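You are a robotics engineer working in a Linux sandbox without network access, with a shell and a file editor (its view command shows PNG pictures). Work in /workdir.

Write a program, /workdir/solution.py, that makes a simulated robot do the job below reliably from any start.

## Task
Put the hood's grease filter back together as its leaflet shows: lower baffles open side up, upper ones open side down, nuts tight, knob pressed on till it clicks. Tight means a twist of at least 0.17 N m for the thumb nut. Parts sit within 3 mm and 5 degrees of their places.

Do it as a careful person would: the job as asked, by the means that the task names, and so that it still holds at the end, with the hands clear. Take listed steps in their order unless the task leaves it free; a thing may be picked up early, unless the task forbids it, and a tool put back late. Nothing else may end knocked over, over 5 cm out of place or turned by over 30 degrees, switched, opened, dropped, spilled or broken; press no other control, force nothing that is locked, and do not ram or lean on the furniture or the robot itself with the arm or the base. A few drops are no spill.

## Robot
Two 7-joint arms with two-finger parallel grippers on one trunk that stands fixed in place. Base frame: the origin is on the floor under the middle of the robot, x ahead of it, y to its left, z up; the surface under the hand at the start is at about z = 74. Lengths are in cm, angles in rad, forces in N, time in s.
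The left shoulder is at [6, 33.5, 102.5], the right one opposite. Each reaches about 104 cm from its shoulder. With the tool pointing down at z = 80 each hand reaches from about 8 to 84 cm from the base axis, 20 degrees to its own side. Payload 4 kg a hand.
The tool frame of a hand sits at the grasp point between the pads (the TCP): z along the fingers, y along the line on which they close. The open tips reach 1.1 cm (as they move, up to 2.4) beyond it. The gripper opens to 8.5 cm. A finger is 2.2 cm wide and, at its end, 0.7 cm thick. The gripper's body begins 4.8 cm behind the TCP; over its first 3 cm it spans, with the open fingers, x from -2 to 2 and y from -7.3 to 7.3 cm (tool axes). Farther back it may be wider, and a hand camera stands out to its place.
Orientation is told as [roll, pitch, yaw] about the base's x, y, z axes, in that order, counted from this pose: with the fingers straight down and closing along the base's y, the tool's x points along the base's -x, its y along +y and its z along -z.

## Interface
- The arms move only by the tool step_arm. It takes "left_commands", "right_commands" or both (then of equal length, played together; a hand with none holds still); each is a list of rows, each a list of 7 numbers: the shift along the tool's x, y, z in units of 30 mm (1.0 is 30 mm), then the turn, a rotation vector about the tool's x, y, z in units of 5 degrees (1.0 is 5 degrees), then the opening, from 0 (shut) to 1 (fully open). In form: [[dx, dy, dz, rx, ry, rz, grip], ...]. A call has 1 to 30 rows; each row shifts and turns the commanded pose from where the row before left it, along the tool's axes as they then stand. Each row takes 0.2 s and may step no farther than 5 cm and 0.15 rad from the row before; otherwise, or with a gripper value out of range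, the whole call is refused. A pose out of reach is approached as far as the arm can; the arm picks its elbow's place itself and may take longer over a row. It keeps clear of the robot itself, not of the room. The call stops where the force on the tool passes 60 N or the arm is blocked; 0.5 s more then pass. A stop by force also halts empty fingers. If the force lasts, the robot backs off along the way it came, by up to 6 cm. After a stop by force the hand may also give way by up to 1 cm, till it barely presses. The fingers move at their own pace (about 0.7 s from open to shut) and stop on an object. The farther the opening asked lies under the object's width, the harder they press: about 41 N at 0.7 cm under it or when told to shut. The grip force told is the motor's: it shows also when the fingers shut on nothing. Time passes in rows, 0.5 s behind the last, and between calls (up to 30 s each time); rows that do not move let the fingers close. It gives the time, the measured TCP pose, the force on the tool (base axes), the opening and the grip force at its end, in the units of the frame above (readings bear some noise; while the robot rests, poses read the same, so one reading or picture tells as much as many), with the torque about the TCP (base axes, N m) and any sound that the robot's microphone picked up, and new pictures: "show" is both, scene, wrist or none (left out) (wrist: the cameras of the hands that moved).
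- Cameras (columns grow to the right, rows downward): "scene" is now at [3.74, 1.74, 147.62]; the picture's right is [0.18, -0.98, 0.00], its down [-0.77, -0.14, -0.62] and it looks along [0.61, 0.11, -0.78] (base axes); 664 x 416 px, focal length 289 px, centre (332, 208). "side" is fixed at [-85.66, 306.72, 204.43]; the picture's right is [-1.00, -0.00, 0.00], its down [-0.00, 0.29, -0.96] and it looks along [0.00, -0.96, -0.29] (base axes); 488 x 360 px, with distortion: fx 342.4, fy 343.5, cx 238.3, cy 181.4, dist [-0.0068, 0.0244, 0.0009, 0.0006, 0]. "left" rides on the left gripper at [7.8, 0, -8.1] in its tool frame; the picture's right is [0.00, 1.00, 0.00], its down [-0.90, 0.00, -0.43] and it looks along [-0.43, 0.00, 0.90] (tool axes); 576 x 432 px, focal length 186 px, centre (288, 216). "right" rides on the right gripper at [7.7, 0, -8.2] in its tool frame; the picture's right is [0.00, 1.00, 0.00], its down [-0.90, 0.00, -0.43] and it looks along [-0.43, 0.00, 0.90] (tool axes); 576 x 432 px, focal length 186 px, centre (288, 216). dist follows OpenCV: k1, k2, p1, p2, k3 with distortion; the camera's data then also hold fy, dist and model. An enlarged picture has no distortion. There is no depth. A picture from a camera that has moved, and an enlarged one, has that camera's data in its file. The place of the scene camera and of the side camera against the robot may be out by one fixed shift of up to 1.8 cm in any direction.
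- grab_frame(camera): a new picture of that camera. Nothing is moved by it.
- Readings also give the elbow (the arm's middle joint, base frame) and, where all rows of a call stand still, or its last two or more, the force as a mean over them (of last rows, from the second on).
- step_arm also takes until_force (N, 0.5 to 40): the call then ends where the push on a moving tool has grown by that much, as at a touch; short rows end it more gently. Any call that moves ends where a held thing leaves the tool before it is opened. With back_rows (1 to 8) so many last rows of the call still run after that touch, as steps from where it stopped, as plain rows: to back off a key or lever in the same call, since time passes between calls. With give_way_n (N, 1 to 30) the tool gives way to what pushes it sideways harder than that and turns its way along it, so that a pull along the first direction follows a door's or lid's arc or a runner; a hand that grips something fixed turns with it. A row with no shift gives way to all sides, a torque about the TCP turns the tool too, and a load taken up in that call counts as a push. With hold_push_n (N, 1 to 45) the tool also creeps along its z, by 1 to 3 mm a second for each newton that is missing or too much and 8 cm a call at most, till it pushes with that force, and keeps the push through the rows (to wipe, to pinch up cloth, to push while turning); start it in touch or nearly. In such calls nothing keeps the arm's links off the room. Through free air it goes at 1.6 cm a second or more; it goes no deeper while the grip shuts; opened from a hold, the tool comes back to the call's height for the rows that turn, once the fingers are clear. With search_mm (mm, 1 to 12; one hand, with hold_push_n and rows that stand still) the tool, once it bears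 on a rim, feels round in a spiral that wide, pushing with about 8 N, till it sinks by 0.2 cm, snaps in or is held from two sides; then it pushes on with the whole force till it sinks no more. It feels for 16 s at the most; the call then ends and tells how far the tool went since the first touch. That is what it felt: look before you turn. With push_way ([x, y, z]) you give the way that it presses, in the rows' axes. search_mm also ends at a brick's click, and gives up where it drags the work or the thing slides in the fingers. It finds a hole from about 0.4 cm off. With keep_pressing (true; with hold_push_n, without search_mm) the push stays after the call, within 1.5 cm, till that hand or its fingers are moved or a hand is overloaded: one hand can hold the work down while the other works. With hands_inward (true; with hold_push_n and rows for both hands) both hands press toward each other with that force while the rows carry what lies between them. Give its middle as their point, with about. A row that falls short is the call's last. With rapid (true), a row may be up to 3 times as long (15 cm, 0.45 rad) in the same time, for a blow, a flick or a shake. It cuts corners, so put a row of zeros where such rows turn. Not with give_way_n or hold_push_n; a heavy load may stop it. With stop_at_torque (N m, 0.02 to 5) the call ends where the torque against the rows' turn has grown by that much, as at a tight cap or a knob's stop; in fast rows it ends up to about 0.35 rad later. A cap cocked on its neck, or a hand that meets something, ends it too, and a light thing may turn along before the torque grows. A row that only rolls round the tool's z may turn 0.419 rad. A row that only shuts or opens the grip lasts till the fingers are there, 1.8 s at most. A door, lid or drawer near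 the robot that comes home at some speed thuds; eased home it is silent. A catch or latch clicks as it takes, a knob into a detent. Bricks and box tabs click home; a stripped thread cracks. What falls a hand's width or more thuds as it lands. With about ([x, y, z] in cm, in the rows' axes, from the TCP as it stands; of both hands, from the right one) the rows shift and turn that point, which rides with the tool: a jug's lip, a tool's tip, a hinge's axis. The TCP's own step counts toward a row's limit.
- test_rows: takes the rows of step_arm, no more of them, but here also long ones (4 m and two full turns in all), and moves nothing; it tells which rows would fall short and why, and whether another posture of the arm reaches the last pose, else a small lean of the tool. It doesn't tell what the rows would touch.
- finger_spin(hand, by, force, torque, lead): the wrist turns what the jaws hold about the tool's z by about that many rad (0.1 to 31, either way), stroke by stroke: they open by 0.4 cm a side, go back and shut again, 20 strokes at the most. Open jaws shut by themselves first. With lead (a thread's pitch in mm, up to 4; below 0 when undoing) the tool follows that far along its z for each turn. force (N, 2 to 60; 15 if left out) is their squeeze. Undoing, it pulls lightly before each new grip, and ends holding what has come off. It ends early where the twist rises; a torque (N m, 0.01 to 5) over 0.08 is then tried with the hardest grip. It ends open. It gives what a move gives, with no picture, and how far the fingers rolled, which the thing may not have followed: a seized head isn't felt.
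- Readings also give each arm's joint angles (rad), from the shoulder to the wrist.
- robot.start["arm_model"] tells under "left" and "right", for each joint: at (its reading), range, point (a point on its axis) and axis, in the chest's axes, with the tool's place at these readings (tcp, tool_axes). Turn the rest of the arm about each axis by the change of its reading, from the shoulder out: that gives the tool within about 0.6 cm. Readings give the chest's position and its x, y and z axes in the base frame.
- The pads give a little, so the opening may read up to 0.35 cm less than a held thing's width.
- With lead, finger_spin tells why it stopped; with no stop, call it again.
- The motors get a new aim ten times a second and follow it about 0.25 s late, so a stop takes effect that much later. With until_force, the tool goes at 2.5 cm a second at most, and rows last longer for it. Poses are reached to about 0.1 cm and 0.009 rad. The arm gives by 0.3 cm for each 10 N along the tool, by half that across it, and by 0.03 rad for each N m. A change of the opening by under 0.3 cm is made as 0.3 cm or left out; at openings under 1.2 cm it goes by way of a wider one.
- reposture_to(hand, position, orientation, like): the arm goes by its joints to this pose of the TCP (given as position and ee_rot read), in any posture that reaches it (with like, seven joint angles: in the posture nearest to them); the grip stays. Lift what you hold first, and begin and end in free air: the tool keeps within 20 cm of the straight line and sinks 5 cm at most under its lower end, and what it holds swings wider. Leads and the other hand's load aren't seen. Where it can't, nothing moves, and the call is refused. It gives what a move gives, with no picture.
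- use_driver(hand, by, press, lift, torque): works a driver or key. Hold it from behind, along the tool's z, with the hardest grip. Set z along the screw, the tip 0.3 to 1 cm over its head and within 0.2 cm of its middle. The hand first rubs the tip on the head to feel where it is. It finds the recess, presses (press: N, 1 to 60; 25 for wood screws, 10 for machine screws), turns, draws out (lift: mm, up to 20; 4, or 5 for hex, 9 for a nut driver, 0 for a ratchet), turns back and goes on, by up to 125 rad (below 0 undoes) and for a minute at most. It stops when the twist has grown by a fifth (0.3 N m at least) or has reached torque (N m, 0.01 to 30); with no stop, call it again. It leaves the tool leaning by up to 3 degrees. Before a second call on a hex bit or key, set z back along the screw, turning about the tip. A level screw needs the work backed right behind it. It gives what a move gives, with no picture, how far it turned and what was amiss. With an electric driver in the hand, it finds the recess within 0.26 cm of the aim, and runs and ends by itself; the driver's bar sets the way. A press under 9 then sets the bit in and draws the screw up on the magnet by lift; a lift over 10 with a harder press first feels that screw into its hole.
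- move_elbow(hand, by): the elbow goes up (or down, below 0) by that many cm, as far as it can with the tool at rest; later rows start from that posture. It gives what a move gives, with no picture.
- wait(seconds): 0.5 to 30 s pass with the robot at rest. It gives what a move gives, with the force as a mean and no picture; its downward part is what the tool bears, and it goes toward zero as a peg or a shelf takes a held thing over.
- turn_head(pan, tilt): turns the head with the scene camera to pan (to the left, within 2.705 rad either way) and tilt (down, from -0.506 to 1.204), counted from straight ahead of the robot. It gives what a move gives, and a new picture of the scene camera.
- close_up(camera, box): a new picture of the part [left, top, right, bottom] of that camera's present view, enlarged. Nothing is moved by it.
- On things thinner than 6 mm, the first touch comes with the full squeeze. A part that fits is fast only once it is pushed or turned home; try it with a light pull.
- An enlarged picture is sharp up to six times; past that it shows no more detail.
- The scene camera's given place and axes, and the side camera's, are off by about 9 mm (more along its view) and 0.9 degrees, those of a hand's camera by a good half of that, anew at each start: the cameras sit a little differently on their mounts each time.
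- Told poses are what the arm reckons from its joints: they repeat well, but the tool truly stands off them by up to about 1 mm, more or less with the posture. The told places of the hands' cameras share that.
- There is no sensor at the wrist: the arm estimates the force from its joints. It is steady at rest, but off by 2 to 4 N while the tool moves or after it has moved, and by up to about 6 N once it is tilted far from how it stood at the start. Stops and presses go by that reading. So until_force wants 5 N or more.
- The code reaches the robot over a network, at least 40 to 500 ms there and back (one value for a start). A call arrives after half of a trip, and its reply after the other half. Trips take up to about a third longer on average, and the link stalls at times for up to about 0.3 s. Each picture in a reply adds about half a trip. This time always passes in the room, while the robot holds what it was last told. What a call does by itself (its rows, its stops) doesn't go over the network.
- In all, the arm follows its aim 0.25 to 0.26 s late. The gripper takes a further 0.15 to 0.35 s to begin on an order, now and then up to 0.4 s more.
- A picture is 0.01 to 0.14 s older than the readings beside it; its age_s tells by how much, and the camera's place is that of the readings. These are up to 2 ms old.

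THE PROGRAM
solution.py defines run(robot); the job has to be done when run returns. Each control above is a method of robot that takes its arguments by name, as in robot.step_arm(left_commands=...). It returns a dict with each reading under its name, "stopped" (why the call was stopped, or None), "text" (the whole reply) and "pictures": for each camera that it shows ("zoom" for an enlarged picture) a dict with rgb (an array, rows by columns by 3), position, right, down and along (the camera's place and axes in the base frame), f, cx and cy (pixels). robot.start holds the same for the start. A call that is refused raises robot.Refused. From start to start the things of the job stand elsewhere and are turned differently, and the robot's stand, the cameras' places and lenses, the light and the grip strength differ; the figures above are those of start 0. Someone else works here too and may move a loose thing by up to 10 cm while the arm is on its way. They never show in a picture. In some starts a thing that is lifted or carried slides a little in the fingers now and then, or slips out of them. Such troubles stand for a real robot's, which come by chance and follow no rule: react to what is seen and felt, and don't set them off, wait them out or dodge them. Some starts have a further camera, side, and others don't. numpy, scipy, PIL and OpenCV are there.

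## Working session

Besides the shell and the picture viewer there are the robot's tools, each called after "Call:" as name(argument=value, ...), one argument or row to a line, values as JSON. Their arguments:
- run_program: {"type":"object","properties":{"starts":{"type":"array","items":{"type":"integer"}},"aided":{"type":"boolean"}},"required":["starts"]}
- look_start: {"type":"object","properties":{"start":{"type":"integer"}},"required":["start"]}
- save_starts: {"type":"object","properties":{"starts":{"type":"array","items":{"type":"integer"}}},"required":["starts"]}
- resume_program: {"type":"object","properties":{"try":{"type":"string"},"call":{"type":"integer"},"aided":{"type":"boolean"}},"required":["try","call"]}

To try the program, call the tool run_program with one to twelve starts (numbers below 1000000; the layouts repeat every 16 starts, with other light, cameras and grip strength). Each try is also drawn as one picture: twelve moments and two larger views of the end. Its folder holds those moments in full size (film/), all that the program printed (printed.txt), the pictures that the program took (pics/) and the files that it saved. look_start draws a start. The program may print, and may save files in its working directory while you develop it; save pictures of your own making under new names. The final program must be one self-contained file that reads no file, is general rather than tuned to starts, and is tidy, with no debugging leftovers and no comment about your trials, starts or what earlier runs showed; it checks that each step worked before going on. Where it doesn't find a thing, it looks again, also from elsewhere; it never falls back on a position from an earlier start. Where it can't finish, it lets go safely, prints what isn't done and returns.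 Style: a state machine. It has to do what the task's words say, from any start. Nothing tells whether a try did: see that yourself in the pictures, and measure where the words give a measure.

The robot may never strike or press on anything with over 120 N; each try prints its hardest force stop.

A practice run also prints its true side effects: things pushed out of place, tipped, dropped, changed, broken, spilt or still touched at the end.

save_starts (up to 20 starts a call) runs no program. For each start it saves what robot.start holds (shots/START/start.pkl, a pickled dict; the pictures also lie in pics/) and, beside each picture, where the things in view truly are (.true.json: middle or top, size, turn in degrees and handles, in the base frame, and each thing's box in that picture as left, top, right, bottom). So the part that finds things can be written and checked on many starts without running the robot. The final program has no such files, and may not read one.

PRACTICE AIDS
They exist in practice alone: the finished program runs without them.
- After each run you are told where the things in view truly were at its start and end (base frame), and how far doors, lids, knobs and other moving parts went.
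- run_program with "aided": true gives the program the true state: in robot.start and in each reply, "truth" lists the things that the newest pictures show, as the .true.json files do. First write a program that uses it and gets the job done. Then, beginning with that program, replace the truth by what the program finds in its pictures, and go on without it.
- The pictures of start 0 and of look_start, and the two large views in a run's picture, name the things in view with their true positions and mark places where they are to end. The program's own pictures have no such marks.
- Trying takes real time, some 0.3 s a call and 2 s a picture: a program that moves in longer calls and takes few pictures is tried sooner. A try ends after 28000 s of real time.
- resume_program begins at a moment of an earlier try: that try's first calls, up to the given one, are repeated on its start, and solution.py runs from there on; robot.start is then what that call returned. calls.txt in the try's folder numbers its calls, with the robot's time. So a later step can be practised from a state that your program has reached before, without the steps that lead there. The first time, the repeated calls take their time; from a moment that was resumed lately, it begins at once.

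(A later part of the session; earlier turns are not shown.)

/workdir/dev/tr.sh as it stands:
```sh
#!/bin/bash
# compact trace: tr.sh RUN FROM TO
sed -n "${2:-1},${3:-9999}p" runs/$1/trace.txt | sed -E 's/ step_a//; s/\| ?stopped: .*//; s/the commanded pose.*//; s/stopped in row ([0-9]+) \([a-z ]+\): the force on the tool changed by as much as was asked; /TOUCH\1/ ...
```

Call:
run_program(
  starts=[0,2,3,4,6,7,8,11],
  aided=true,
)

```text
start 0: the program ran to its end; ended at 1517 s after 811 calls; force stops 0; side effects: none; picture: runs/015_start0/film.png
truly, at the start (base frame, cm): filter frame middle [70.5, 1.5, 77.2], turned -90.0 degrees; baffle middle [70.0, 19.0, 75.8], turned -90.0 degrees; baffle middle [70.0, 24.6, 75.8], turned -90.0 degrees; baffle middle [70.0, 30.2, 75.8], turned -90.0 degrees; baffle middle [72.6, 35.8, 75.8], turned -94.0 degrees; baffle middle [60.8, 46.6, 75.5], turned 102.0 degrees; baffle middle [70.0, -16.0, 75.8], turned 90.0 degrees; baffle middle [70.0, -21.8, 75.8], turned 90.0 degrees; baffle middle [70.0, -27.6, 75.8], turned 90.0 degrees; baffle middle [70.0, -33.4, 75.8], turned 90.0 degrees; clamp bar middle [56.2, 16.5, 75.6], turned -90.0 degrees; clamp bar middle [56.2, -13.5, 75.6], turned -90.0 degrees; thumb nut middle [44.2, 0.9, 74.7], turned 177.0 degrees; thumb nut middle [50.8, 15.5, 75.9], turned -90.0 degrees; thumb nut middle [44.9, -4.5, 74.7], turned 25.0 degrees; thumb nut middle [46.6, -10.4, 75.1], turned 62.0 degrees
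truly, at the end (base frame, cm): filter frame middle [60.1, 6.1, 77.2], turned -103.0 degrees; baffle middle [66.3, 12.8, 77.3], turned -91.0 degrees; baffle middle [50.1, 27.4, 75.8], turned -180.0 degrees; baffle middle [58.2, -2.1, 76.2], turned -103.0 degrees; baffle middle [67.7, 24.9, 75.8], turned -90.0 degrees; baffle middle [60.7, 47.2, 75.4], turned 99.0 degrees; baffle middle [70.0, -16.0, 75.8], turned 90.0 degrees; baffle middle [70.0, -21.8, 75.8], turned 90.0 degrees; baffle middle [70.0, -27.6, 75.8], turned 90.0 degrees; baffle middle [70.0, -33.4, 75.8], turned 90.0 degrees; clamp bar middle [36.7, 16.6, 74.4], turned -90.0 degrees; clamp bar middle [56.2, -28.6, 75.6], turned -90.0 degrees; thumb nut middle [44.2, 0.9, 74.7], turned 177.0 degrees; thumb nut middle [42.4, 20.8, 74.7], turned -140.0 degrees; thumb nut middle [42.0, -4.5, 74.7], turned 47.0 degrees; thumb nut middle [46.5, -10.3, 75.0], turned 55.0 degrees
Not done: lower baffle, lower baffle, lower baffle, lower baffle, upper baffle, upper baffle, upper baffle, upper baffle, clamp bar, clamp bar, thumb nut, thumb
real time 1713 troubles 61 cpu 310

start 2: the program ran to its end; ended at 5403 s after 2145 calls; force stops 0; side effects: none; picture: runs/015_start2/film.png
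truly, at the start (base frame, cm): filter frame middle [70.5, 6.5, 77.2], turned -90.0 degrees; baffle middle [70.0, 24.0, 75.8], turned -90.0 degrees; baffle middle [70.0, 29.6, 75.8], turned -90.0 degrees; baffle middle [70.0, 35.2, 75.8], turned -90.0 degrees; baffle middle [70.0, 40.8, 75.8], turned -90.0 degrees; baffle middle [72.7, 53.1, 74.6], turned 86.0 degrees; baffle middle [70.0, -11.0, 75.8], turned 90.0 degrees; baffle middle [70.0, -16.8, 75.8], turned 90.0 degrees; baffle middle [70.0, -22.6, 75.8], turned 90.0 degrees; baffle middle [70.0, -28.4, 75.8], turned 90.0 degrees; clamp bar middle [56.2, 21.5, 75.6], turned -90.0 degrees; clamp bar middle [56.2, -8.5, 75.6], turned -90.0 degrees; thumb nut middle [50.8, 13.5, 75.9], turned -90.0 degrees; thumb nut middle [41.0, 15.2, 74.7], turned -16.0 degrees; thumb nut middle [45.2, 1.2, 74.7], turned -13.0 degrees; thumb nut middle [46.7, -12.4, 75.2], turned -95.0 degrees
truly, at the end (base frame, cm): filter frame middle [58.6, 6.5, 77.2], turned -90.0 degrees; baffle middle [58.6, -1.9, 76.2], turned -90.0 degrees; baffle middle [58.5, 10.7, 76.2], turned -90.0 degrees; baffle middle [58.5, 14.9, 76.2], turned -90.0 degrees; baffle middle [58.6, 2.3, 76.2], turned -90.0 degrees; baffle middle [58.6, 6.4, 76.2], turned 90.0 degrees; baffle middle [58.6, 12.8, 76.8], turned 91.0 degrees; baffle middle [58.6, 8.6, 76.8], turned 90.0 degrees; baffle middle [58.6, 4.4, 76.8], turned -90.0 degrees; baffle middle [58.6, 0.2, 76.8], turned 90.0 degrees; clamp bar middle [67.4, 6.6, 77.9], turned -90.0 degrees; clamp bar middle [49.8, 6.4, 77.9], turned -90.0 degrees; thumb nut middle [67.3, 18.1, 79.5], turned 160.0 degrees; thumb nut middle [49.7, 18.0, 79.5], turned 5.0 degrees; thumb nut middle [49.8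, -5.2, 79.6], turned 28.0 degrees; thumb nut middle [67.4, -5.1, 79.5], turned -162.0 degrees
Not done: knob, pushing the frame back
real time 6252 troubles 67 cpu 2155

start 3: the program ran to its end; ended at 1656 s after 805 calls; force stops 0; side effects: none; picture: runs/015_start3/film.png
truly, at the start (base frame, cm): filter frame middle [70.5, 1.5, 77.2], turned -90.0 degrees; baffle middle [70.0, 19.0, 75.8], turned -90.0 degrees; baffle middle [70.0, 24.6, 75.8], turned -90.0 degrees; baffle middle [70.0, 30.2, 75.8], turned -90.0 degrees; baffle middle [70.0, 35.8, 75.8], turned -90.0 degrees; baffle middle [60.6, 44.7, 75.8], turned 114.0 degrees; baffle middle [70.0, -16.0, 75.8], turned 90.0 degrees; baffle middle [70.0, -21.8, 75.8], turned 90.0 degrees; baffle middle [70.0, -27.6, 75.8], turned 90.0 degrees; baffle middle [70.0, -33.4, 75.8], turned 90.0 degrees; clamp bar middle [56.2, 16.5, 75.6], turned -90.0 degrees; clamp bar middle [56.2, -13.5, 75.6], turned -90.0 degrees; thumb nut middle [50.8, 8.5, 75.9], turned -90.0 degrees; thumb nut middle [43.6, -4.8, 74.7], turned -29.0 degrees; thumb nut middle [42.8, -0.1, 74.7], turned 74.0 degrees; thumb nut middle [52.4, -15.9, 75.9], turned 78.0 degrees
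truly, at the end (base frame, cm): filter frame middle [60.6, 2.9, 77.2], turned -86.0 degrees; baffle middle [61.1, -5.6, 76.2], turned -86.0 degrees; baffle middle [59.9, 11.2, 76.2], turned -86.0 degrees; baffle middle [60.8, -1.4, 76.2], turned -86.0 degrees; baffle middle [60.3, 7.1, 76.2], turned -86.0 degrees; baffle middle [60.5, 2.8, 76.2], turned 94.0 degrees; baffle middle [60.7, 0.8, 76.8], turned 94.0 degrees; baffle middle [55.8, -30.4, 75.8], turned 0.0 degrees; baffle middle [60.2, 9.2, 76.8], turned 94.0 degrees; baffle middle [60.5, 5.1, 76.8], turned 94.0 degrees; clamp bar middle [42.7, 30.0, 74.4], turned -90.0 degrees; clamp bar middle [42.7, -22.4, 74.4], turned -90.0 degrees; thumb nut middle [40.3, 5.4, 74.7], turned -113.0 degrees; thumb nut middle [43.6, -4.8, 74.7], turned -29.0 degrees; thumb nut middle [42.8, -0.1, 74.7], turned 74.0 degrees; thumb nut middle [52.4, -15.9, 75.9], turned 78.0 degrees
Not done: upper baffle, clamp bar, clamp bar, thumb nut, thumb nut, thumb nut, thumb nut, knob, pushing the frame back
real time 1862 troubles 31 cpu 396

start 4: the program ran to its end; ended at 1781 s after 720 calls; force stops 0; side effects: none; picture: runs/015_start4/film.png
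truly, at the start (base frame, cm): filter frame middle [70.5, 6.5, 77.2], turned -90.0 degrees; baffle middle [70.0, 24.0, 75.8], turned -90.0 degrees; baffle middle [70.0, 29.6, 75.8], turned -90.0 degrees; baffle middle [72.4, 36.3, 75.8], turned -89.0 degrees; baffle middle [70.0, 40.8, 75.8], turned -90.0 degrees; baffle middle [70.3, 49.3, 75.8], turned 71.0 degrees; baffle middle [70.0, -11.0, 75.8], turned 90.0 degrees; baffle middle [70.0, -16.8, 75.8], turned 90.0 degrees; baffle middle [70.0, -22.6, 75.8], turned 90.0 degrees; baffle middle [70.0, -28.4, 75.8], turned 90.0 degrees; clamp bar middle [56.2, 21.5, 75.6], turned -90.0 degrees; clamp bar middle [56.2, -8.5, 75.6], turned -90.0 degrees; thumb nut middle [45.0, 20.5, 74.7], turned -121.0 degrees; thumb nut middle [50.8, 20.5, 75.9], turned -90.0 degrees; thumb nut middle [44.0, 6.1, 74.7], turned 101.0 degrees; thumb nut middle [48.1, -5.0, 75.9], turned -46.0 degrees
truly, at the end (base frame, cm): filter frame middle [58.3, 6.4, 77.2], turned -90.0 degrees; baffle middle [58.3, -2.1, 76.2], turned -90.0 degrees; baffle middle [59.6, 23.7, 75.8], turned 90.0 degrees; baffle middle [58.3, 14.7, 76.2], turned -90.0 degrees; baffle middle [58.2, 2.1, 76.2], turned -90.0 degrees; baffle middle [58.3, 6.4, 76.2], turned 90.0 degrees; baffle middle [70.0, -11.0, 75.8], turned 90.0 degrees; baffle middle [70.0, -16.8, 75.8], turned 90.0 degrees; baffle middle [70.0, -22.6, 75.8], turned 90.0 degrees; baffle middle [70.0, -28.4, 75.8], turned 90.0 degrees; clamp bar middle [39.6, 28.9, 74.4], turned -90.0 degrees; clamp bar middle [42.7, -11.5, 74.4], turned -90.0 degrees; thumb nut middle [45.0, 20.5, 74.7], turned -121.0 degrees; thumb nut middle [34.3, 20.4, 74.7], turned -113.0 degrees; thumb nut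 middle [44.0, 6.1, 74.7], turned 101.0 degrees; thumb nut middle [49.6, -11.0, 75.9], turned -46.0 degrees
Not done: lower baffle, upper baffle, upper baffle, upper baffle, upper baffle, clamp bar, clamp bar, thumb nut, thumb nut, thumb nut, thumb nut, knob, pushing 
real time 1912 troubles 31 cpu 489

start 6: the program ran to its end; ended at 885 s after 502 calls; force stops 0; side effects: none; picture: runs/015_start6/film.png
truly, at the start (base frame, cm): filter frame middle [70.8, 1.7, 77.2], turned -90.0 degrees; baffle middle [70.3, 19.2, 75.8], turned -90.0 degrees; baffle middle [70.3, 24.8, 75.8], turned -90.0 degrees; baffle middle [70.3, 30.4, 75.8], turned -90.0 degrees; baffle middle [70.3, 36.0, 75.8], turned -90.0 degrees; baffle middle [70.3, 41.6, 75.8], turned -90.0 degrees; baffle middle [70.4, -15.8, 75.8], turned 90.0 degrees; baffle middle [70.4, -21.6, 75.8], turned 90.0 degrees; baffle middle [70.4, -27.4, 75.8], turned 90.0 degrees; baffle middle [70.4, -33.2, 75.8], turned 90.0 degrees; clamp bar middle [56.5, 16.7, 75.6], turned -90.0 degrees; clamp bar middle [56.6, -13.3, 75.6], turned -90.0 degrees; thumb nut middle [41.6, 8.8, 74.7], turned -138.0 degrees; thumb nut middle [45.3, -6.2, 74.7], turned -89.0 degrees; thumb nut middle [44.6, 16.9, 74.7], turned 76.0 degrees; thumb nut middle [58.0, -33.3, 75.9], turned 110.0 degrees
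truly, at the end (base frame, cm): filter frame middle [60.4, 1.7, 77.2], turned -90.0 degrees; baffle middle [60.4, -6.8, 76.2], turned -90.0 degrees; baffle middle [60.3, 5.9, 76.2], turned -90.0 degrees; baffle middle [60.4, 10.1, 76.2], turned -91.0 degrees; baffle middle [60.3, -2.6, 76.2], turned -90.0 degrees; baffle middle [60.3, 1.6, 76.2], turned -90.0 degrees; baffle middle [60.3, 8.0, 76.8], turned 90.0 degrees; baffle middle [60.3, 3.7, 76.8], turned 90.0 degrees; baffle middle [60.4, -0.4, 76.8], turned 90.0 degrees; baffle middle [60.3, -4.7, 76.8], turned 90.0 degrees; clamp bar middle [38.5, 25.7, 74.4], turned -90.0 degrees; clamp bar middle [43.2, -22.5, 74.4], turned -90.0 degrees; thumb nut middle [41.6, 8.8, 74.7], turned -138.0 degrees; thumb nut middle [45.3, -6.2, 74.7], turned -89.0 degrees; thumb nut middle [44.6, 16.9, 74.7], turned 76.0 degrees; thumb nut middle [58.0, -33.3, 75.9], turned 110.0 degrees
Not done: upper baffle, clamp bar, clamp bar, thumb nut, thumb nut, thumb nut, thumb nut, knob, pushing the frame back
real time 979 troubles 31 cpu 156

start 7: the program ran to its end; ended at 1159 s after 607 calls; force stops 0; side effects: none; picture: runs/015_start7/film.png
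truly, at the start (base frame, cm): filter frame middle [75.5, -3.5, 77.2], turned -90.0 degrees; baffle middle [75.0, 14.0, 75.8], turned -90.0 degrees; baffle middle [75.0, 19.6, 75.8], turned -90.0 degrees; baffle middle [75.0, 25.2, 75.8], turned -90.0 degrees; baffle middle [75.0, 30.8, 75.8], turned -90.0 degrees; baffle middle [75.0, 36.4, 75.8], turned -90.0 degrees; baffle middle [75.0, -21.0, 75.8], turned 90.0 degrees; baffle middle [75.0, -26.8, 75.8], turned 90.0 degrees; baffle middle [75.0, -32.6, 75.8], turned 90.0 degrees; baffle middle [75.0, -38.4, 75.8], turned 90.0 degrees; clamp bar middle [61.2, 11.5, 75.6], turned -90.0 degrees; clamp bar middle [62.2, -26.6, 75.6], turned 95.0 degrees; thumb nut middle [48.7, 5.1, 74.7], turned 66.0 degrees; thumb nut middle [46.9, -7.7, 74.7], turned 153.0 degrees; thumb nut middle [46.2, -1.6, 74.7], turned -155.0 degrees; thumb nut middle [53.7, -23.3, 75.9], turned -85.0 degrees
truly, at the end (base frame, cm): filter frame middle [62.4, -3.5, 77.2], turned -90.0 degrees; baffle middle [62.3, -11.9, 76.2], turned -91.0 degrees; baffle middle [62.4, 5.0, 76.2], turned -90.0 degrees; baffle middle [62.3, -7.7, 76.2], turned -90.0 degrees; baffle middle [62.4, -3.6, 76.2], turned -90.0 degrees; baffle middle [62.3, 0.7, 76.2], turned -90.0 degrees; baffle middle [62.3, -5.6, 76.8], turned 90.0 degrees; baffle middle [62.4, 2.8, 76.8], turned 90.0 degrees; baffle middle [62.3, -9.8, 76.8], turned 90.0 degrees; baffle middle [62.5, -1.4, 76.8], turned 90.0 degrees; clamp bar middle [50.4, 1.5, 74.9], turned -90.0 degrees; clamp bar middle [71.2, -3.6, 77.9], turned 89.0 degrees; thumb nut middle [48.7, 5.1, 74.7], turned 66.0 degrees; thumb nut middle [46.9, -7.7, 74.7], turned 153.0 degrees; thumb nut middle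 [46.2, -1.6, 74.7], turned -155.0 degrees; thumb nut middle [53.7, -23.3, 75.9], turned -85.0 degrees
Not done: clamp bar, thumb nut, thumb nut, thumb nut, thumb nut, knob, pushing the frame back
real time 1199 troubles 31 cpu 168

start 8: the program ran to its end; ended at 1607 s after 827 calls; force stops 0; side effects: none; picture: runs/015_start8/film.png
truly, at the start (base frame, cm): filter frame middle [74.5, -1.0, 77.2], turned -89.0 degrees; baffle middle [73.6, 16.5, 75.8], turned -89.0 degrees; baffle middle [73.6, 22.1, 75.8], turned -89.0 degrees; baffle middle [73.5, 27.7, 75.8], turned -89.0 degrees; baffle middle [73.4, 33.3, 75.8], turned -89.0 degrees; baffle middle [76.5, 43.6, 75.6], turned 84.0 degrees; baffle middle [74.3, -18.5, 75.8], turned 91.0 degrees; baffle middle [74.4, -24.3, 75.8], turned 91.0 degrees; baffle middle [74.5, -30.1, 75.8], turned 91.0 degrees; baffle middle [74.6, -35.9, 75.8], turned 91.0 degrees; clamp bar middle [59.9, 13.8, 75.6], turned -89.0 degrees; clamp bar middle [71.1, -43.9, 75.6], turned -5.0 degrees; thumb nut middle [47.1, 14.9, 74.7], turned 58.0 degrees; thumb nut middle [46.5, -1.6, 74.7], turned 2.0 degrees; thumb nut middle [46.1, 4.3, 74.7], turned -36.0 degrees; thumb nut middle [50.3, -17.2, 75.2], turned 94.0 degrees
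truly, at the end (base frame, cm): filter frame middle [60.9, -1.2, 77.2], turned -90.0 degrees; baffle middle [60.8, 7.3, 76.2], turned 90.0 degrees; baffle middle [60.8, 3.0, 76.2], turned -90.0 degrees; baffle middle [61.0, -9.7, 76.2], turned -90.0 degrees; baffle middle [60.9, -5.4, 76.2], turned -90.0 degrees; baffle middle [60.8, -1.3, 76.2], turned 90.0 degrees; baffle middle [60.9, 5.1, 76.8], turned 91.0 degrees; baffle middle [60.9, 1.0, 76.8], turned 90.0 degrees; baffle middle [61.0, -7.5, 76.8], turned 91.0 degrees; baffle middle [60.9, -3.2, 76.8], turned 90.0 degrees; clamp bar middle [67.5, -1.3, 78.2], turned -90.0 degrees; clamp bar middle [71.1, -43.9, 75.6], turned -5.0 degrees; thumb nut middle [47.1, 14.9, 74.7], turned 58.0 degrees; thumb nut middle [46.5, -1.6, 74.7], turned 2.0 degrees; thumb nut middle [46.1, 4.3, 74.7], turned -36.0 degrees; thumb nut middle [44.9, -12.7, 74.7], turned 30.0 degrees
Not done: clamp bar, clamp bar, thumb nut, thumb nut, thumb nut, thumb nut, knob, pushing the frame back
real time 1704 troubles 51 cpu 300

start 11: the program ran to its end; ended at 718 s after 433 calls; force stops 0; side effects: none; picture: runs/015_start11/film.png
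truly, at the start (base frame, cm): filter frame middle [70.5, 1.5, 77.2], turned -90.0 degrees; baffle middle [70.0, 19.0, 75.8], turned -90.0 degrees; baffle middle [70.0, 24.6, 75.8], turned -90.0 degrees; baffle middle [70.0, 30.2, 75.8], turned -90.0 degrees; baffle middle [70.0, 35.8, 75.8], turned -90.0 degrees; baffle middle [72.5, 40.8, 75.8], turned -86.0 degrees; baffle middle [70.0, -16.0, 75.8], turned 90.0 degrees; baffle middle [70.0, -21.8, 75.8], turned 90.0 degrees; baffle middle [70.0, -27.6, 75.8], turned 90.0 degrees; baffle middle [70.0, -33.4, 75.8], turned 90.0 degrees; clamp bar middle [56.2, 16.5, 75.6], turned -90.0 degrees; clamp bar middle [66.3, -40.0, 75.6], turned -9.0 degrees; thumb nut middle [42.9, 16.8, 74.7], turned 114.0 degrees; thumb nut middle [44.5, 0.6, 74.7], turned -136.0 degrees; thumb nut middle [44.3, -4.6, 74.7], turned 62.0 degrees; thumb nut middle [50.8, -14.7, 75.9], turned -73.0 degrees
truly, at the end (base frame, cm): filter frame middle [60.5, 1.6, 77.2], turned -90.0 degrees; baffle middle [60.6, -6.8, 76.2], turned -90.0 degrees; baffle middle [60.5, 10.1, 76.2], turned -90.0 degrees; baffle middle [60.6, -2.6, 76.2], turned -90.0 degrees; baffle middle [60.6, 1.6, 76.2], turned -90.0 degrees; baffle middle [60.4, 5.9, 76.2], turned -90.0 degrees; baffle middle [60.4, 7.9, 76.8], turned 90.0 degrees; baffle middle [60.5, 3.8, 76.8], turned 90.0 degrees; baffle middle [60.5, -0.4, 76.8], turned 90.0 degrees; baffle middle [61.3, -7.2, 77.2], turned 90.0 degrees; clamp bar middle [56.2, 30.0, 75.6], turned -90.0 degrees; clamp bar middle [66.3, -40.0, 75.6], turned -9.0 degrees; thumb nut middle [42.9, 16.8, 74.7], turned 114.0 degrees; thumb nut middle [44.5, 0.6, 74.7], turned -136.0 degrees; thumb nut middle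 [44.3, -4.6, 74.7], turned 62.0 degrees; thumb nut middle [50.8, -14.7, 75.9], turned -73.0 degrees
Not done: upper baffle, clamp bar, clamp bar, thumb nut, thumb nut, thumb nut, thumb nut, knob, pushing the frame back
real time 776 troubles 31 cpu 105
```

```bash
cd /workdir; for s in 0 3 4; do echo == $s; grep -n "Trouble\|^fallen\|^grip\|state rake" runs/015_start$s/trace.txt | cut -c1-175 | head -48; done
```

```text
== 0
66:grip clamp bar left 0 1.78 0.0 [36.7 16.5 74. ] 0.0
87:grip clamp bar right 0 1.78 0.0 [ 56.2 -28.4  75.2] 0.0
109:grip thumb nut left 0.0 2.46 0.0 [43.3 20.  74. ] 0.0
116:Trouble: the fingers hold 0.0 cm, not 2.5 cm
171:grip lower baffle left 1.5 0.15 0.0 [60.4 -7.  75.6] 0.0
180:Trouble: INJECTED: the held thing left the tool
222:fallen#0 v41 LOWER from [66.1  8.2 81.1] -> UPPER q=0.52 mid [67.1 11.3 78.6] tilt 20 | truth ([67.0, 11.3, 78.4], 45) cpu 2
223:Trouble: the lower baffle is not where it was
266:fallen#1 v50 LOWER from [66.1  8.2 81.1] -> LOWER q=0.54 mid [66.8 11.5 78.4] tilt 59 | truth ([67.0, 11.3, 78.4], 45) cpu 4
267:Trouble: the lower baffle is not where it was
306:fallen#2 v59 LOWER from [66.1  8.2 81.1] -> LOWER q=0.47 mid [67.3 11.3 78.4] tilt 39 | truth ([67.0, 11.3, 78.4], 45) cpu 4
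307:Trouble: the lower baffle is not where it was
350:fallen#3 v68 LOWER from [66.1  8.2 81.1] -> UPPER q=0.50 mid [67.1 11.3 78.7] tilt 20 | truth ([67.0, 11.3, 78.4], 45) cpu 3
351:Trouble: the lower baffle is not where it was
392:grip lower baffle left 1.5 0.15 0.0 [60.4 -6.9 75.6] 0.0
401:Trouble: INJECTED: the held thing left the tool
441:fallen#4 v85 LOWER from [62.4 -0.2 81.1] -> LOWER q=0.94 mid [63.6  4.8 77.6] tilt 20 | truth ([63.6, 4.8, 77.5], 19) cpu 4
442:grip lower baffle left 0 3.0 0.36 [51.7 27.1 75.2] 0.0
464:grip lower baffle left 1.5 0.15 0.0 [60.3 -6.9 75.6] 0.0
473:Trouble: INJECTED: the held thing left the tool
512:fallen#5 v99 LOWER from [58.6 -0.8 81.1] -> LOWER q=0.95 mid [57.6  3.4 77.3] tilt 11 | truth ([57.7, 3.3, 77.2], 10) cpu 2
513:grip lower baffle left 0 3.0 0.19 [50.  27.3 75.2] 0.0
535:grip lower baffle left 1.5 0.15 0.0 [60.3 -6.9 75.6] 0.0
544:Trouble: INJECTED: the held thing left the tool
584:fallen#6 v113 LOWER from [60.2 -6.8 81. ] -> LOWER q=0.86 mid [60.1 -6.8 77.5] tilt 4 | truth ([60.1, -6.8, 77.5], 3) cpu 5
585:grip lower baffle right 0 3.0 0.06 [39.1 -9.8 74. ] 0.0
607:grip lower baffle right 1.5 0.15 0.0 [60.3 -7.  75.6] 0.0
639:grip lower baffle left 1.5 0.15 0.0 [60.4 10.  75.7] 0.0
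652:Trouble: INJECTED: the held thing left the tool
690:fallen#7 v138 LOWER from [60.3 10.  78.3] -> LOWER q=0.90 mid [60.3  9.9 77.7] tilt 9 | truth ([60.2, 10.0, 77.7], 9) cpu 4
691:grip lower baffle left 0.5 3.0 0.15 [67.8 24.9 75.2] 0.0
712:grip lower baffle left 1.5 0.15 0.0 [60.5  9.9 75.7] 0.0
757:Trouble: the lower baffle does not go into its seat
808:grip lower baffle left 1.5 0.15 0.29 [60.4 10.1 75.7] 0.0
855:Trouble: the lower baffle does not go into its seat
901:grip lower baffle left 1.5 0.15 0.0 [60.4 10.  75.7] 0.0
910:Trouble: INJECTED: the held thing left the tool
947:fallen#8 v188 LOWER from [60.4 10.  81.1] -> LOWER q=0.76 mid [60.3 10.1 77.7] tilt 13 | truth ([60.2, 10.1, 77.7], 9) cpu 4
948:grip lower baffle left 1.5 0.15 0.23 [67.9 25.  75.2] 0.0
968:grip lower baffle left 1.5 0.15 0.0 [60.4 10.  75.7] 0.0
1015:Trouble: the lower baffle does not go into its seat
1061:grip thumb nut left 0.35 2.46 0.0 [42.4 20.8 74. ] 0.0
1082:grip thumb nut right 0.0 2.46 0.0 [41.9 -4.5 74. ] 0.0
1106:grip thumb nut right 1.32 2.46 0.97 [ 42.6 -10.4  74. ] 0.0
1116:Trouble: the right arm fell short of its aim
1127:Trouble: the right arm fell short of its aim
1132:Trouble: the right arm fell short of its aim
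1137:Trouble: the right arm fell short of its aim
== 3
64:grip clamp bar left 0 1.78 0.0 [42.7 30.  74. ] 0.0
84:grip clamp bar right 0 1.78 0.0 [ 42.6 -22.4  74. ] 0.0
105:grip thumb nut left 0.0 2.46 0.0 [40.3  5.5 74. ] 0.0
138:grip lower baffle left 1.5 0.15 0.0 [60.4 -6.8 75.6] 0.0
169:grip lower baffle left 1.5 0.15 0.0 [60.3  9.9 75.7] 0.0
178:Trouble: INJECTED: the held thing left the tool
215:grip lower baffle left 1.5 0.15 0.0 [59.8 19.  75.2] 0.0
236:grip lower baffle left 1.5 0.15 0.0 [60.3 10.  75.7] 0.0
268:grip lower baffle left 0 3.0 0.0 [60.4 -2.7 75.6] 0.0
299:grip lower baffle left 0 3.0 0.0 [60.4  1.5 75.7] 0.0
307:Trouble: stopped in row 5 (left hand): the held thing left the tool; the commanded pose is now the measured one
346:grip lower baffle left 0 3.0 0.0 [60.3  1.5 75.7] 0.0
354:Trouble: INJECTED: the held thing left the tool
386:fallen#0 v84 LOWER from [60.4  6.4 81. ] -> UPPER q=0.56 mid [60.   7.6 77.8] tilt 73 | truth ([60.5, 10.0, 77.1], 14) cpu 3
387:Trouble: the lower baffle is not where it was
419:fallen#1 v93 LOWER from [60.4  6.4 81. ] -> LOWER q=0.85 mid [60.4 10.  77.2] tilt 16 | truth ([60.5, 10.0, 77.1], 14) cpu 4
420:grip lower baffle left 0 3.0 0.28 [60.4 19.2 75.2] 0.0
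440:grip lower baffle left 0 3.0 0.0 [60.2  1.6 75.7] 0.0
472:grip lower baffle left 0 3.0 0.0 [60.3  5.7 75.7] 0.0
505:grip upper baffle right 0 3.0 0.0 [60.4  7.8 76.3] 0.0
513:Trouble: stopped in row 5 (right hand): the held thing left the tool; the commanded pose is now the measured one
544:fallen#2 v125 UPPER from [ 69.9 -21.7  75.8] -> UPPER q=0.73 mid [ 69.9 -21.7  75.9] tilt 1 | truth ([70.0, -21.8, 75.8], 180) cpu 5
545:grip upper baffle right 0 3.0 0.0 [60.3  7.9 76.3] 0.0
554:Trouble: INJECTED: the held thing left the tool
583:state rake
615:grip lower baffle right 1.5 0.15 0.0 [ 55.6 -30.4  75.2] 0.0
637:grip upper baffle right 0 3.0 0.0 [60.   9.2 76.2] 0.0
668:grip upper baffle right 0 3.0 0.0 [60.3  5.  76.2] 0.0
699:grip upper baffle right 0 3.0 0.0 [60.6  0.8 76.2] 0.0
724:Trouble: no upper baffle was found
741:Trouble: no upper baffle was found
758:Trouble: no upper baffle was found
775:Trouble: no upper baffle was found
792:Trouble: no upper baffle was found
809:Trouble: no upper baffle was found
826:Trouble: no upper baffle was found
843:Trouble: no upper baffle was found
860:Trouble: no upper baffle was found
877:Trouble: no upper baffle was found
894:Trouble: no upper baffle was found
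911:Trouble: no upper baffle was found
928:Trouble: no upper baffle was found
945:Trouble: no upper baffle was found
962:Trouble: no upper baffle was found
979:Trouble: no upper baffle was found
996:Trouble: no upper baffle was found
1013:Trouble: no upper baffle was found
1030:Trouble: no upper baffle was found
== 4
64:grip clamp bar left 0 1.78 0.0 [39.6 29.  74. ] 0.0
83:grip clamp bar right 0 1.78 0.0 [ 42.7 -11.4  74. ] 0.0
104:grip thumb nut left 0.0 2.46 0.0 [34.2 20.5 74. ] 0.0
126:grip thumb nut right 0.0 2.46 0.0 [ 49.6 -11.   75.2] 0.0
161:grip lower baffle left 1.5 0.15 0.0 [58.2 -1.9 75.6] 0.0
191:grip lower baffle left 1.5 0.15 0.0 [58.4 15.  75.7] 0.0
199:Trouble: stopped in row 9 (left hand): the held thing left the tool; the commanded pose is now the measured one
237:grip lower baffle left 1.5 0.15 0.0 [58.3 14.9 75.7] 0.0
268:grip lower baffle left 0 3.0 0.0 [58.2  2.4 75.7] 0.0
281:Trouble: stopped in row 3 (left hand): the held thing left the tool; the commanded pose is now the measured one
316:grip lower baffle left 0.9 3.0 0.0 [58.5 24.8 75.2] 0.0
337:grip lower baffle left 0 3.0 0.0 [58.2  2.3 75.7] 0.0
345:Trouble: INJECTED: the held thing left the tool
381:grip upper baffle left 5.0 3.0 0.0 [58.3 25.1 75.2] 0.0
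387:Trouble: the fingers met something on their way down
424:grip upper baffle left 2.0 3.0 0.0 [58.3 25.1 75.2] 0.0
429:Trouble: the fingers met something on their way down
465:grip upper baffle left 3.0 3.0 0.0 [58.3 25.1 75.2] 0.0
470:Trouble: the fingers met something on their way down
508:state rake
547:grip lower baffle left 0 3.0 0.0 [58.2  2.3 75.7] 0.0
582:grip lower baffle left 0 3.0 0.0 [58.3  6.4 75.7] 0.0
591:Trouble: INJECTED: the held thing left the tool
624:fallen#0 v129 LOWER from [59.1  8.9 81.3] -> LOWER q=0.94 mid [60.8 15.1 77.8] tilt 3 | truth ([60.8, 15.1, 77.8], 2) cpu 4
625:grip lower baffle left 0 3.0 0.05 [60.8 30.  75.2] 0.0
645:grip lower baffle left 0 3.0 0.0 [58.2  6.5 75.7] 0.0
670:Trouble: no lower baffle was found
696:Trouble: no lower baffle was found
721:Trouble: no lower baffle was found
746:Trouble: no lower baffle was found
771:Trouble: no lower baffle was found
796:Trouble: no lower baffle was found
821:Trouble: no lower baffle was found
846:Trouble: no lower baffle was found
871:Trouble: no lower baffle was found
896:Trouble: no lower baffle was found
921:Trouble: no lower baffle was found
947:Trouble: no lower baffle was found
972:Trouble: no lower baffle was found
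997:Trouble: no lower baffle was found
1022:Trouble: no lower baffle was found
1047:Trouble: no lower baffle was found
1072:Trouble: no lower baffle was found
1097:Trouble: no lower baffle was found
1123:Trouble: no lower baffle was found
1149:Trouble: no lower baffle was found
1174:Trouble: no lower baffle was found
1200:Trouble: no lower baffle was found
```

```bash
cd /workdir; for s in 6 7 8 11; do echo == $s; grep -n "Trouble\|^fallen\|state rake\|^grip" runs/015_start$s/trace.txt | cut -c1-165 | awk -F: '{k=$2 $3; if (k==p) {n++; next} if (n) print "   (x" n " more)"; n=0; p=k; print}' | grep -v "^[0-9]*:grip .* 0.0 \[.*\] 0.0$" | head -36; done
```

```text
== 6
159:Trouble: INJECTED: the held thing left the tool
240:Trouble: INJECTED: the held thing left the tool
289:Trouble: INJECTED: the held thing left the tool
321:fallen#0 v71 LOWER from [61.   3.9 81.2] -> LOWER q=0.92 mid [61.8  9.3 77.9] tilt 22 | truth ([61.7, 9.2, 77.9], 21) cpu 4
322:grip lower baffle left 0.9 3.0 0.38 [54.3 27.  75.2] 0.0
516:Trouble: INJECTED: the held thing left the tool
559:Trouble: no upper baffle was found
600:Trouble: INJECTED: the held thing left the tool
619:Trouble: the left arm fell short of its aim
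== 7
166:Trouble: INJECTED: the held thing left the tool
221:Trouble: INJECTED: the held thing left the tool
317:Trouble: INJECTED: the held thing left the tool
384:Trouble: INJECTED: the held thing left the tool
462:Trouble: INJECTED: the held thing left the tool
490:fallen#0 v112 UPPER from [62.3  2.8 81. ] -> UPPER q=0.91 mid [63.4  0.7 77.8] tilt 4 | truth ([63.5, 0.8, 77.7], 178) cpu 5
491:grip upper baffle left 0 3.0 0.06 [63.4 14.2 75.2] 0.0
592:Trouble: INJECTED: the held thing left the tool
623:fallen#1 v148 UPPER from [62.3 -5.7 77.8] -> UPPER q=0.82 mid [62.4 -5.6 76.8] tilt 1 | truth ([62.3, -5.6, 76.8], 180) cpu 4
643:Trouble: INJECTED: the held thing left the tool
667:fallen#2 v162 UPPER from [62.4 -9.8 77.9] -> UPPER q=0.85 mid [62.4 -9.8 76.8] tilt 0 | truth ([62.3, -9.8, 76.8], 180) cpu 4
682:Trouble: INJECTED: the held thing left the tool
745:Trouble: INJECTED: the held thing left the tool
750:Trouble: the left arm fell short of its aim
== 8
132:grip thumb nut left 1.32 2.46 1.58 [ 45.  -12.6  74. ] 0.0
166:Trouble: INJECTED: the held thing left the tool
214:fallen#0 v37 LOWER from [66.3  1.3 81.2] -> LOWER q=0.95 mid [68.4  7.2 77.7] tilt 11 | truth ([68.4, 7.2, 77.6], 11) cpu 3
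215:grip lower baffle left 0.5 3.0 0.19 [53.5 25.2 75.2] 0.0
255:Trouble: INJECTED: the held thing left the tool
335:Trouble: INJECTED: the held thing left the tool
386:fallen#1 v67 LOWER from [61.1 -9.7 81.2] -> LOWER q=0.92 mid [ 60.9 -10.2  77.6] tilt 41 | truth ([60.9, -10.2, 77.5], 40) cpu 5
387:grip lower baffle right 0.2 3.0 0.71 [ 59.4 -27.   75.2] 0.0
417:Trouble: INJECTED: the held thing left the tool
463:fallen#2 v81 LOWER from [56.9  7.4 81.1] -> LOWER q=0.94 mid [56.3 11.2 78.1] tilt 2 | truth ([56.3, 11.1, 78.0], 0) cpu 3
464:grip lower baffle left 0 3.0 0.03 [41.3 15.7 74. ] 0.0
490:Trouble: the lower baffle has moved
546:Trouble: INJECTED: the held thing left the tool
597:fallen#3 v103 LOWER from [60.9 -9.6 80.9] -> LOWER q=0.93 mid [61.2 -8.2 78.3] tilt 46 | truth ([61.2, -8.3, 78.3], 45) cpu 4
598:grip lower baffle right 5.0 3.0 0.8 [38.7 -7.8 74. ] 0.0
661:Trouble: INJECTED: the held thing left the tool
732:Trouble: INJECTED: the held thing left the tool
835:grip lower baffle left 0.2 3.0 0.46 [60.9 -1.2 75.7] 0.0
1001:Trouble: INJECTED: the held thing left the tool
1063:Trouble: INJECTED: the held thing left the tool
1086:fallen#4 v225 BAR from [66.7  8.2 81. ] -> BAR q=0.80 mid [65.5 12.8 77.7] tilt 17 | truth ([65.5, 12.7, 77.7], 9) cpu 2
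1087:grip clamp bar left 0 1.78 0.3 [65.6 27.7 75.2] 0.0
1117:Trouble: INJECTED: the held thing left the tool
1134:Trouble: the right arm fell short of its aim
   (x19 more)
1234:Trouble: stopped in row 11 (right hand): the arm was blocked (upper arm on something outside); the commanded pose is now the measured one
1239:Trouble: stopped in row 3 (right hand): the arm was blocked (upper arm on something outside); the commanded pose is now the measured one
   (x15 more)
1319:Trouble: stopped in row 2 (right hand): the arm was blocked (upper arm on something outside); the commanded pose is now the measured one
== 11
295:Trouble: INJECTED: the held thing left the tool
322:fallen#0 v85 UPPER from [60.5  3.6 78.1] -> UPPER q=0.82 mid [60.6  3.7 76.9] tilt 1 | truth ([60.5, 3.7, 76.8], 180) cpu 4
370:Trouble: INJECTED: the held thing left the tool
409:Trouble: INJECTED: the held thing left the tool
445:Trouble: INJECTED: the held thing left the tool
465:state rake
486:Trouble: the left arm fell short of its aim
```

```bash
cd /workdir; for s in 2; do echo == $s; grep -n "Trouble\|^fallen\|state rake\|^grip" runs/015_start$s/trace.txt | cut -c1-165 | awk -F: '{k=$2 $3; if (k==p) {n++; next} if (n) print "   (x" n " more)"; n=0; p=k; print}' | grep -v "^[0-9]*:grip .* 0.0 \[.*\] 0.0$" | head -100; done
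```

```text
== 2
181:Trouble: stopped in row 5 (left hand): the held thing left the tool; the commanded pose is now the measured one
324:Trouble: INJECTED: the held thing left the tool
458:Trouble: INJECTED: the held thing left the tool
482:fallen#0 v116 UPPER from [60.5 -0.3 81.1] -> UPPER q=0.94 mid [62.7 -2.7 78.2] tilt 37 | truth ([62.6, -2.8, 78.2], 144) cpu 2
483:grip upper baffle left 1.4 3.0 0.64 [38.7 -3.1 74. ] 0.0
492:Trouble: stopped in row 13 (left hand): the held thing left the tool; the commanded pose is now the measured one
530:grip upper baffle right 0 3.0 0.52 [40.5 -5.1 74. ] 0.0
562:Trouble: INJECTED: the held thing left the tool
586:fallen#1 v138 UPPER from [57.4  3.8 81.2] -> UPPER q=0.88 mid [55.4  3.2 77.8] tilt 2 | truth ([55.3, 3.3, 77.8], 178) cpu 5
587:grip upper baffle left 0 3.0 0.04 [37.4  1.7 74. ] 0.0
738:grip thumb nut left 0.26 2.46 1.13 [ 50.4 -12.5  75.2] 0.0
769:Trouble: INJECTED: the held thing left the tool
861:Trouble: INJECTED: the held thing left the tool
916:fallen#2 v217 NUT from [ 47.  -11.   75.9] -> NUT q=0.96 mid [49.8 -5.3 81.1] tilt 2 | truth ([49.8, -5.1, 81.0], 0) cpu 10
917:grip thumb nut left 0.0 2.46 0.03 [49.6 18.1 78.3] 0.0
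932:Trouble: INJECTED: the held thing left the tool
955:state rake
983:fallen#3 v236 NUT from [47.8 23.2 75.9] -> NUT q=0.91 mid [49.7 18.1 79.7] tilt 1 | truth ([49.7, 18.0, 79.6], 0) cpu 15
1018:Trouble: INJECTED: the held thing left the tool
1040:fallen#4 v250 KNOB from [46.2 20.  75.2] -> KNOB q=0.76 mid [45.9 19.9 75.1] tilt 74 | truth None cpu 12
1041:state rake
1067:fallen#5 v259 KNOB from [46.2 19.5 75.2] -> KNOB q=0.80 mid [45.9 20.5 75. ] tilt 73 | truth None cpu 17
1068:state rake
1093:fallen#6 v268 KNOB from [46.2 19.8 75.2] -> KNOB q=0.68 mid [45.7 20.5 75.2] tilt 88 | truth None cpu 22
1094:state rake
1119:fallen#7 v277 KNOB from [46.2 21.2 75.2] -> KNOB q=0.71 mid [45.9 21.3 75.2] tilt 89 | truth None cpu 11
1120:state rake
1147:fallen#8 v286 KNOB from [46.2 20.8 75.2] -> KNOB q=0.69 mid [46.  21.6 75.3] tilt 89 | truth None cpu 12
1148:state rake
1177:fallen#9 v295 KNOB from [46.5 21.  76.4] -> KNOB q=0.68 mid [46.1 22.  75.3] tilt 84 | truth None cpu 10
1178:grip knob right 1.32 2.3 1.58 [42.7 20.3 74. ] 0.0
1204:state rake
   (x10 more)
1452:Trouble: the right arm fell short of its aim
1472:state rake
   (x19 more)
1944:Trouble: the right arm fell short of its aim
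1966:state rake
   (x22 more)
2500:Trouble: the right arm fell short of its aim
   (x19 more)
2600:Trouble: stopped in row 9 (right hand): the arm was blocked (upper arm on something outside); the commanded pose is now the measured one
2605:Trouble: stopped in row 3 (right hand): the arm was blocked (upper arm on something outside); the commanded pose is now the measured one
   (x25 more)
2735:Trouble: stopped in row 4 (right hand): the arm was blocked (upper arm on something outside); the commanded pose is now the measured one
2740:Trouble: stopped in row 3 (right hand): the arm was blocked (upper arm on something outside); the commanded pose is now the measured one
   (x2 more)
2755:Trouble: stopped in row 4 (right hand): the arm was blocked (upper arm on something outside); the commanded pose is now the measured one
2760:Trouble: stopped in row 3 (right hand): the arm was blocked (upper arm on something outside); the commanded pose is now the measured one
```

```bash
cd /workdir; W=220 dev/tr.sh 015_start6 596 628; echo; W=220 dev/tr.sh 015_start7 738 756; echo;  W=220 dev/tr.sh 015_start11 462 492
```

```text
state insert
    fit#212 v144 UPPER q=0.90 at [60.411,-4.486,80.483,-0.003,-0.004,-0.007] d=[-0.012,0.056,-0.017,0,-0.002,0]
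    fit#213 v145 FRAME q=0.79 at [60.425,1.756,75.232,0,0.001,-0.002] d=[-0.049,0.002,0.032,0,0.001,0]
  [431] t=793.4 r n=3  p=[59.93,-4.66,80.49] r=[-0.002,0.197,3.134] F=[1.4,0.6,0.3] w=0.0 g=21.3 
Trouble: INJECTED: the held thing left the tool
state recover
  [432] t=794.3 r n=2  p=[59.93,-4.67,80.49] r=[-0.002,0.197,3.134] F=[1.4,0.5,0.4] w=0.0 g=21.5 
  [433] t=795.7 r n=4  p=[59.06,-4.63,84.94] r=[-0.002,0.197,3.134] F=[0.9,-0.8,-0.9] w=0.0 g=21.5 
state survey
  [434] t=799.7 r n=10  p=[50.7,1.74,101.18] r=[-0.002,0.25,-3.14] F=[2.0,-1.0,0.3] w=8.53 
    fit#214 v146 ? q=0.80 at [60.454,1.753,75.232,0,0.001,-0.001] d=[0.028,-0.003,0,0,0,0.001]
  [436] t=803.8 r n=14  p=[62.78,-28.36,103.5] r=[-0.002,0.25,-3.14] F=[0.9,-0.8,0] w=8.53 
  [438] t=806.6 r n=11  p=[42.31,-22.41,103.57] r=[0.003,0.049,-3.14] F=[2.2,-0.8,-0.9] w=8.53 
  [440] t=809.4 r n=6  p=[35.24,-36.98,106.33] r=[0.003,0.002,-3.136] F=[1.1,1.1,-0.9] w=8.53 
  [441] t=813.0 l n=13  p=[62.74,27.63,103.34] r=[0.003,0.244,-3.14] F=[0,1.1,1.2] w=8.53 
  [442] t=814.9 l move_e n=0 {'by': 15} p=[62.73,27.63,103.38] r=[0.003,0.246,-3.138] F=[-0.5,0,-0.4] w=8.53 left hand out of reach,approached as far as the arm can: row 1
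  [444] t=817.7 l n=11  p=[42.17,21.67,103.56] r=[0.005,0.047,-3.14] F=[-0.2,-0.4,0.4] w=8.53 
    fit#215 v150 BAR q=0.96 at [38.554,25.638,73.993,0,0,1.572] d=[0.122,0.451,-0.007,0,0,0.036]
    fit#216 v148 BAR q=0.99 at [43.389,-22.451,73.977,0,0,-1.565] d=[-0.312,-0.35,-0.023,0,0,-0.029]
loose [('clamp b',[38.6,25.6,74.0]),('clamp b',[43.4,-22.5,74.0]),('thumb n',[58.5,-33.5,75.2]),('thumb n',[45.5,-5.8,74.0]),('thumb n',[45.0,16.2,74.0]),('thumb n',[42.0,8.5,74.0]),('knob',[41.2,-3.8,74.0]),('upper b',[
state choose
state pick_up
  [446] t=825.9 l n=12  p=[52.39,3.62,92.58] r=[0.003,0.134,3.133] F=[-1.1,0,1.1] w=5.03 left hand out of reach,approached as far as the arm can: row 9 (row 9: joint 1 at its end (1 is at the shoulder); short by 2.7 cm a
Trouble: the left arm fell short of its aim
state recover
  [447] t=826.9 l n=2  p=[52.38,3.64,92.61] r=[0.003,0.134,3.133] F=[-1.2,0.1,1.0] w=5.03 
state survey
  [448] t=828.6 l n=7  p=[52.3,3.51,93.64] r=[0.01,0.152,-3.14] F=[-0.4,0.7,0.6] w=8.53 left hand out of reach,approached as far as the arm can: row 2 (row 2: joint 1 at its end (1 is at the shoulder); short by 2.0 cm an
Trouble: the left arm fell short of its aim
state recover
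  [449] t=829.6 l n=2  p=[52.29,3.51,93.65] r=[0.01,0.152,-3.142] F=[-0.4,0.7,0.8] w=8.53 
state survey
  [450] t=830.8 l n=7  p=[52.21,3.4,94.73] r=[0.009,0.169,-3.133] F=[1.2,-0.1,0.9] w=8.53 left hand out of reach,approached as far as the arm can: row 2 (row 2: joint 1 at its end (1 is at the shoulder); short by 1.5 cm 

  [545] t=1084.5 l n=3  p=[47.45,24.23,78.57] r=[-0.003,0.196,1.577] F=[0.1,-2.0,0.5] w=3.08 
  [546] t=1085.6 l n=2  p=[47.61,24.36,78.6] r=[-0.003,0.196,1.577] F=[-0.6,-2.9,0.8] w=3.08 
  [547] t=1087.1 l n=4 {'uf': 9} p=[47.57,24.04,76.87] r=[0.005,0.195,1.571] F=[-0.4,-1.3,1.4] w=3.08 
  [548] t=1088.5 l n=1  p=[47.57,24.04,76.88] r=[0.005,0.195,1.571] F=[0.1,-0.7,1.0] w=1.79 g=36.6 
  [549] t=1090.4 l n=6  p=[47.63,24.05,83.33] r=[0.004,0.195,1.573] F=[-2.1,-2.0,-0.5] w=1.79 g=36.7 
  [550] t=1092.0 l move_e n=0 {'by': 15} p=[47.64,24.02,83.36] r=[0.005,0.195,1.573] F=[0.7,-2.5,0.8] w=1.79 g=36.6 left hand out of reach,approached as far as the arm can: row 1
  [551] t=1096.7 l n=14  p=[53.43,-1.72,83.38] r=[0.005,0.199,1.555] F=[0.2,-1.1,-0.1] w=0.0 g=28.4 
Trouble: INJECTED: the held thing left the tool
state recover
  [552] t=1097.8 l n=2  p=[53.43,-1.72,83.37] r=[0.005,0.199,1.555] F=[0.2,-1.2,-0.2] w=0.0 g=28.0 
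state survey
  [553] t=1099.7 l n=20  p=[53.45,-1.68,84.62] r=[0.002,0.202,1.583] F=[0.2,-1.5,0.1] w=8.51 left hand out of reach,approached as far as the arm can: row 2 (row 2: joint 1 at its end (1 is at the shoulder); short by 0.9 
Trouble: the left arm fell short of its aim
state recover
  [554] t=1100.8 l n=2  p=[53.45,-1.68,84.63] r=[0.002,0.202,1.583] F=[0.1,-1.6,0.1] w=8.51 
state survey
  [555] t=1102.2 l n=20  p=[53.61,-1.6,84.95] r=[0.003,0.203,1.618] F=[0.5,-1.9,0] w=8.51 left hand out of reach,approached as far as the arm can: row 2 (row 2: joint 1 at its end (1 is at the shoulder); short by 0.7 cm 
Trouble: the left arm fell short of its aim
state recover

  [355] t=598.4 l n=9  p=[53.44,-11.84,94.18] r=[0,0.15,3.131] F=[-0.4,1.7,2.0] w=5.04 
    fit#151 v124 UPPER q=0.80 at [60.523,-3.95,75.291,0,-0.001,-0.002] d=[-0.117,0.791,0.091,0,-0.001,0.005]
    fit#152 v124 LOWER q=0.72 at [60.657,-3.82,75.13,0,0,0] d=[0.016,0.922,-0.07,0,0,0.007]
state rake
  [357] t=613.4 l n=17  p=[34.92,36.96,106.16] r=[0.002,0.002,3.136] F=[0.4,-0.3,-1.0] w=5.04 
  [358] t=618.5 r n=19  p=[60.5,-3.99,80.39] r=[-0.002,-0.003,-3.14] F=[1.1,-1.2,-3.0] w=0.0 g=33.7 
  [359] t=620.7 r n=13 {'uf': 6} p=[60.51,-4.0,79.2] r=[-0.002,-0.003,-3.14] F=[0,-2.0,-2.0] w=0.0 g=34.1 TOUCH8
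  [360] t=623.4 r n=11 {'hold_push_n': 4} p=[63.41,-3.9,79.18] r=[-0.003,-0.003,-3.138] F=[-1.2,1.6,2.7] w=0.0 g=34.0 
  [361] t=624.8 r n=4  p=[63.51,-4.03,83.32] r=[-0.002,-0.003,-3.14] F=[2.4,-0.8,-0.9] w=0.0 g=34.0 
state survey
  [362] t=627.8 r n=11  p=[50.77,1.65,101.09] r=[0,0.243,3.14] F=[0.6,0.7,-2.7] w=8.51 
    fit#153 v126 ? q=0.77 at [60.491,1.572,75.215,0,0,0] d=[-0.022,0.007,0,0,0,-0.001]
  [364] t=631.4 r n=13  p=[62.23,-24.53,103.46] r=[0.004,0.25,-3.14] F=[2.3,1.1,-4.6] w=8.51 
  [366] t=634.3 r n=11  p=[41.72,-18.47,103.63] r=[0.004,0.047,3.14] F=[0.4,-0.5,-3.2] w=8.51 
  [368] t=637.1 r n=7  p=[35.03,-36.72,106.54] r=[0.007,-0.003,-3.14] F=[-0.1,1.2,-2.6] w=8.51 
  [369] t=641.4 l n=13  p=[62.23,31.13,103.28] r=[0.002,0.249,3.14] F=[0.3,1.1,0.9] w=8.51 
  [370] t=643.2 l move_e n=0 {'by': 15} p=[62.23,31.09,103.31] r=[0.002,0.249,3.14] F=[-0.8,1.2,0.5] w=8.51 left hand out of reach,approached as far as the arm can: row 1
  [372] t=646.0 l n=11  p=[41.63,25.17,103.36] r=[0,0.052,3.138] F=[-0.8,1.8,-1.0] w=8.51 
    fit#154 v130 BAR q=0.96 at [56.33,29.946,75.171,0,-0.001,-1.572] d=[0.048,-0.172,-0.029,0.001,0,-0.036]
    fit#155 v127 BAR q=0.81 at [66.255,-40.096,75.171,0,0.001,-0.169] d=[-0.761,-0.004,-0.029,0,0,0.041]
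loose [('clamp b',[56.3,29.9,75.2]),('clamp b',[66.3,-40.1,75.2]),('thumb n',[51.0,-15.2,75.2]),('thumb n',[43.2,16.2,74.0]),('thumb n',[44.5,-4.0,74.0]),('thumb n',[44.8,1.2,74.0]),('knob',[42.8,7.0,74.0]),('upper b',[6
state choose
state pick_up
  [374] t=654.8 l n=13  p=[53.54,3.82,90.46] r=[0.003,0.142,3.142] F=[0.2,-0.6,0.5] w=5.04 left hand out of reach,approached as far as the arm can: row 10 (row 10: joint 1 at its end (1 is at the shoulder); short by 3.6 
Trouble: the left arm fell short of its aim
state recover
  [375] t=655.7 l n=2  p=[53.51,3.85,90.49] r=[0.001,0.142,3.14] F=[0.2,-0.4,0.5] w=5.04 
state survey
  [376] t=657.5 l n=8  p=[53.17,3.59,92.28] r=[0.012,0.161,-3.134] F=[0.3,1.4,-1.0] w=8.51 left hand out of reach,approached as far as the arm can: row 2 (row 2: joint 1 at its end (1 is at the shoulder); short by 1.0 cm
Trouble: the left arm fell short of its aim
state recover
```

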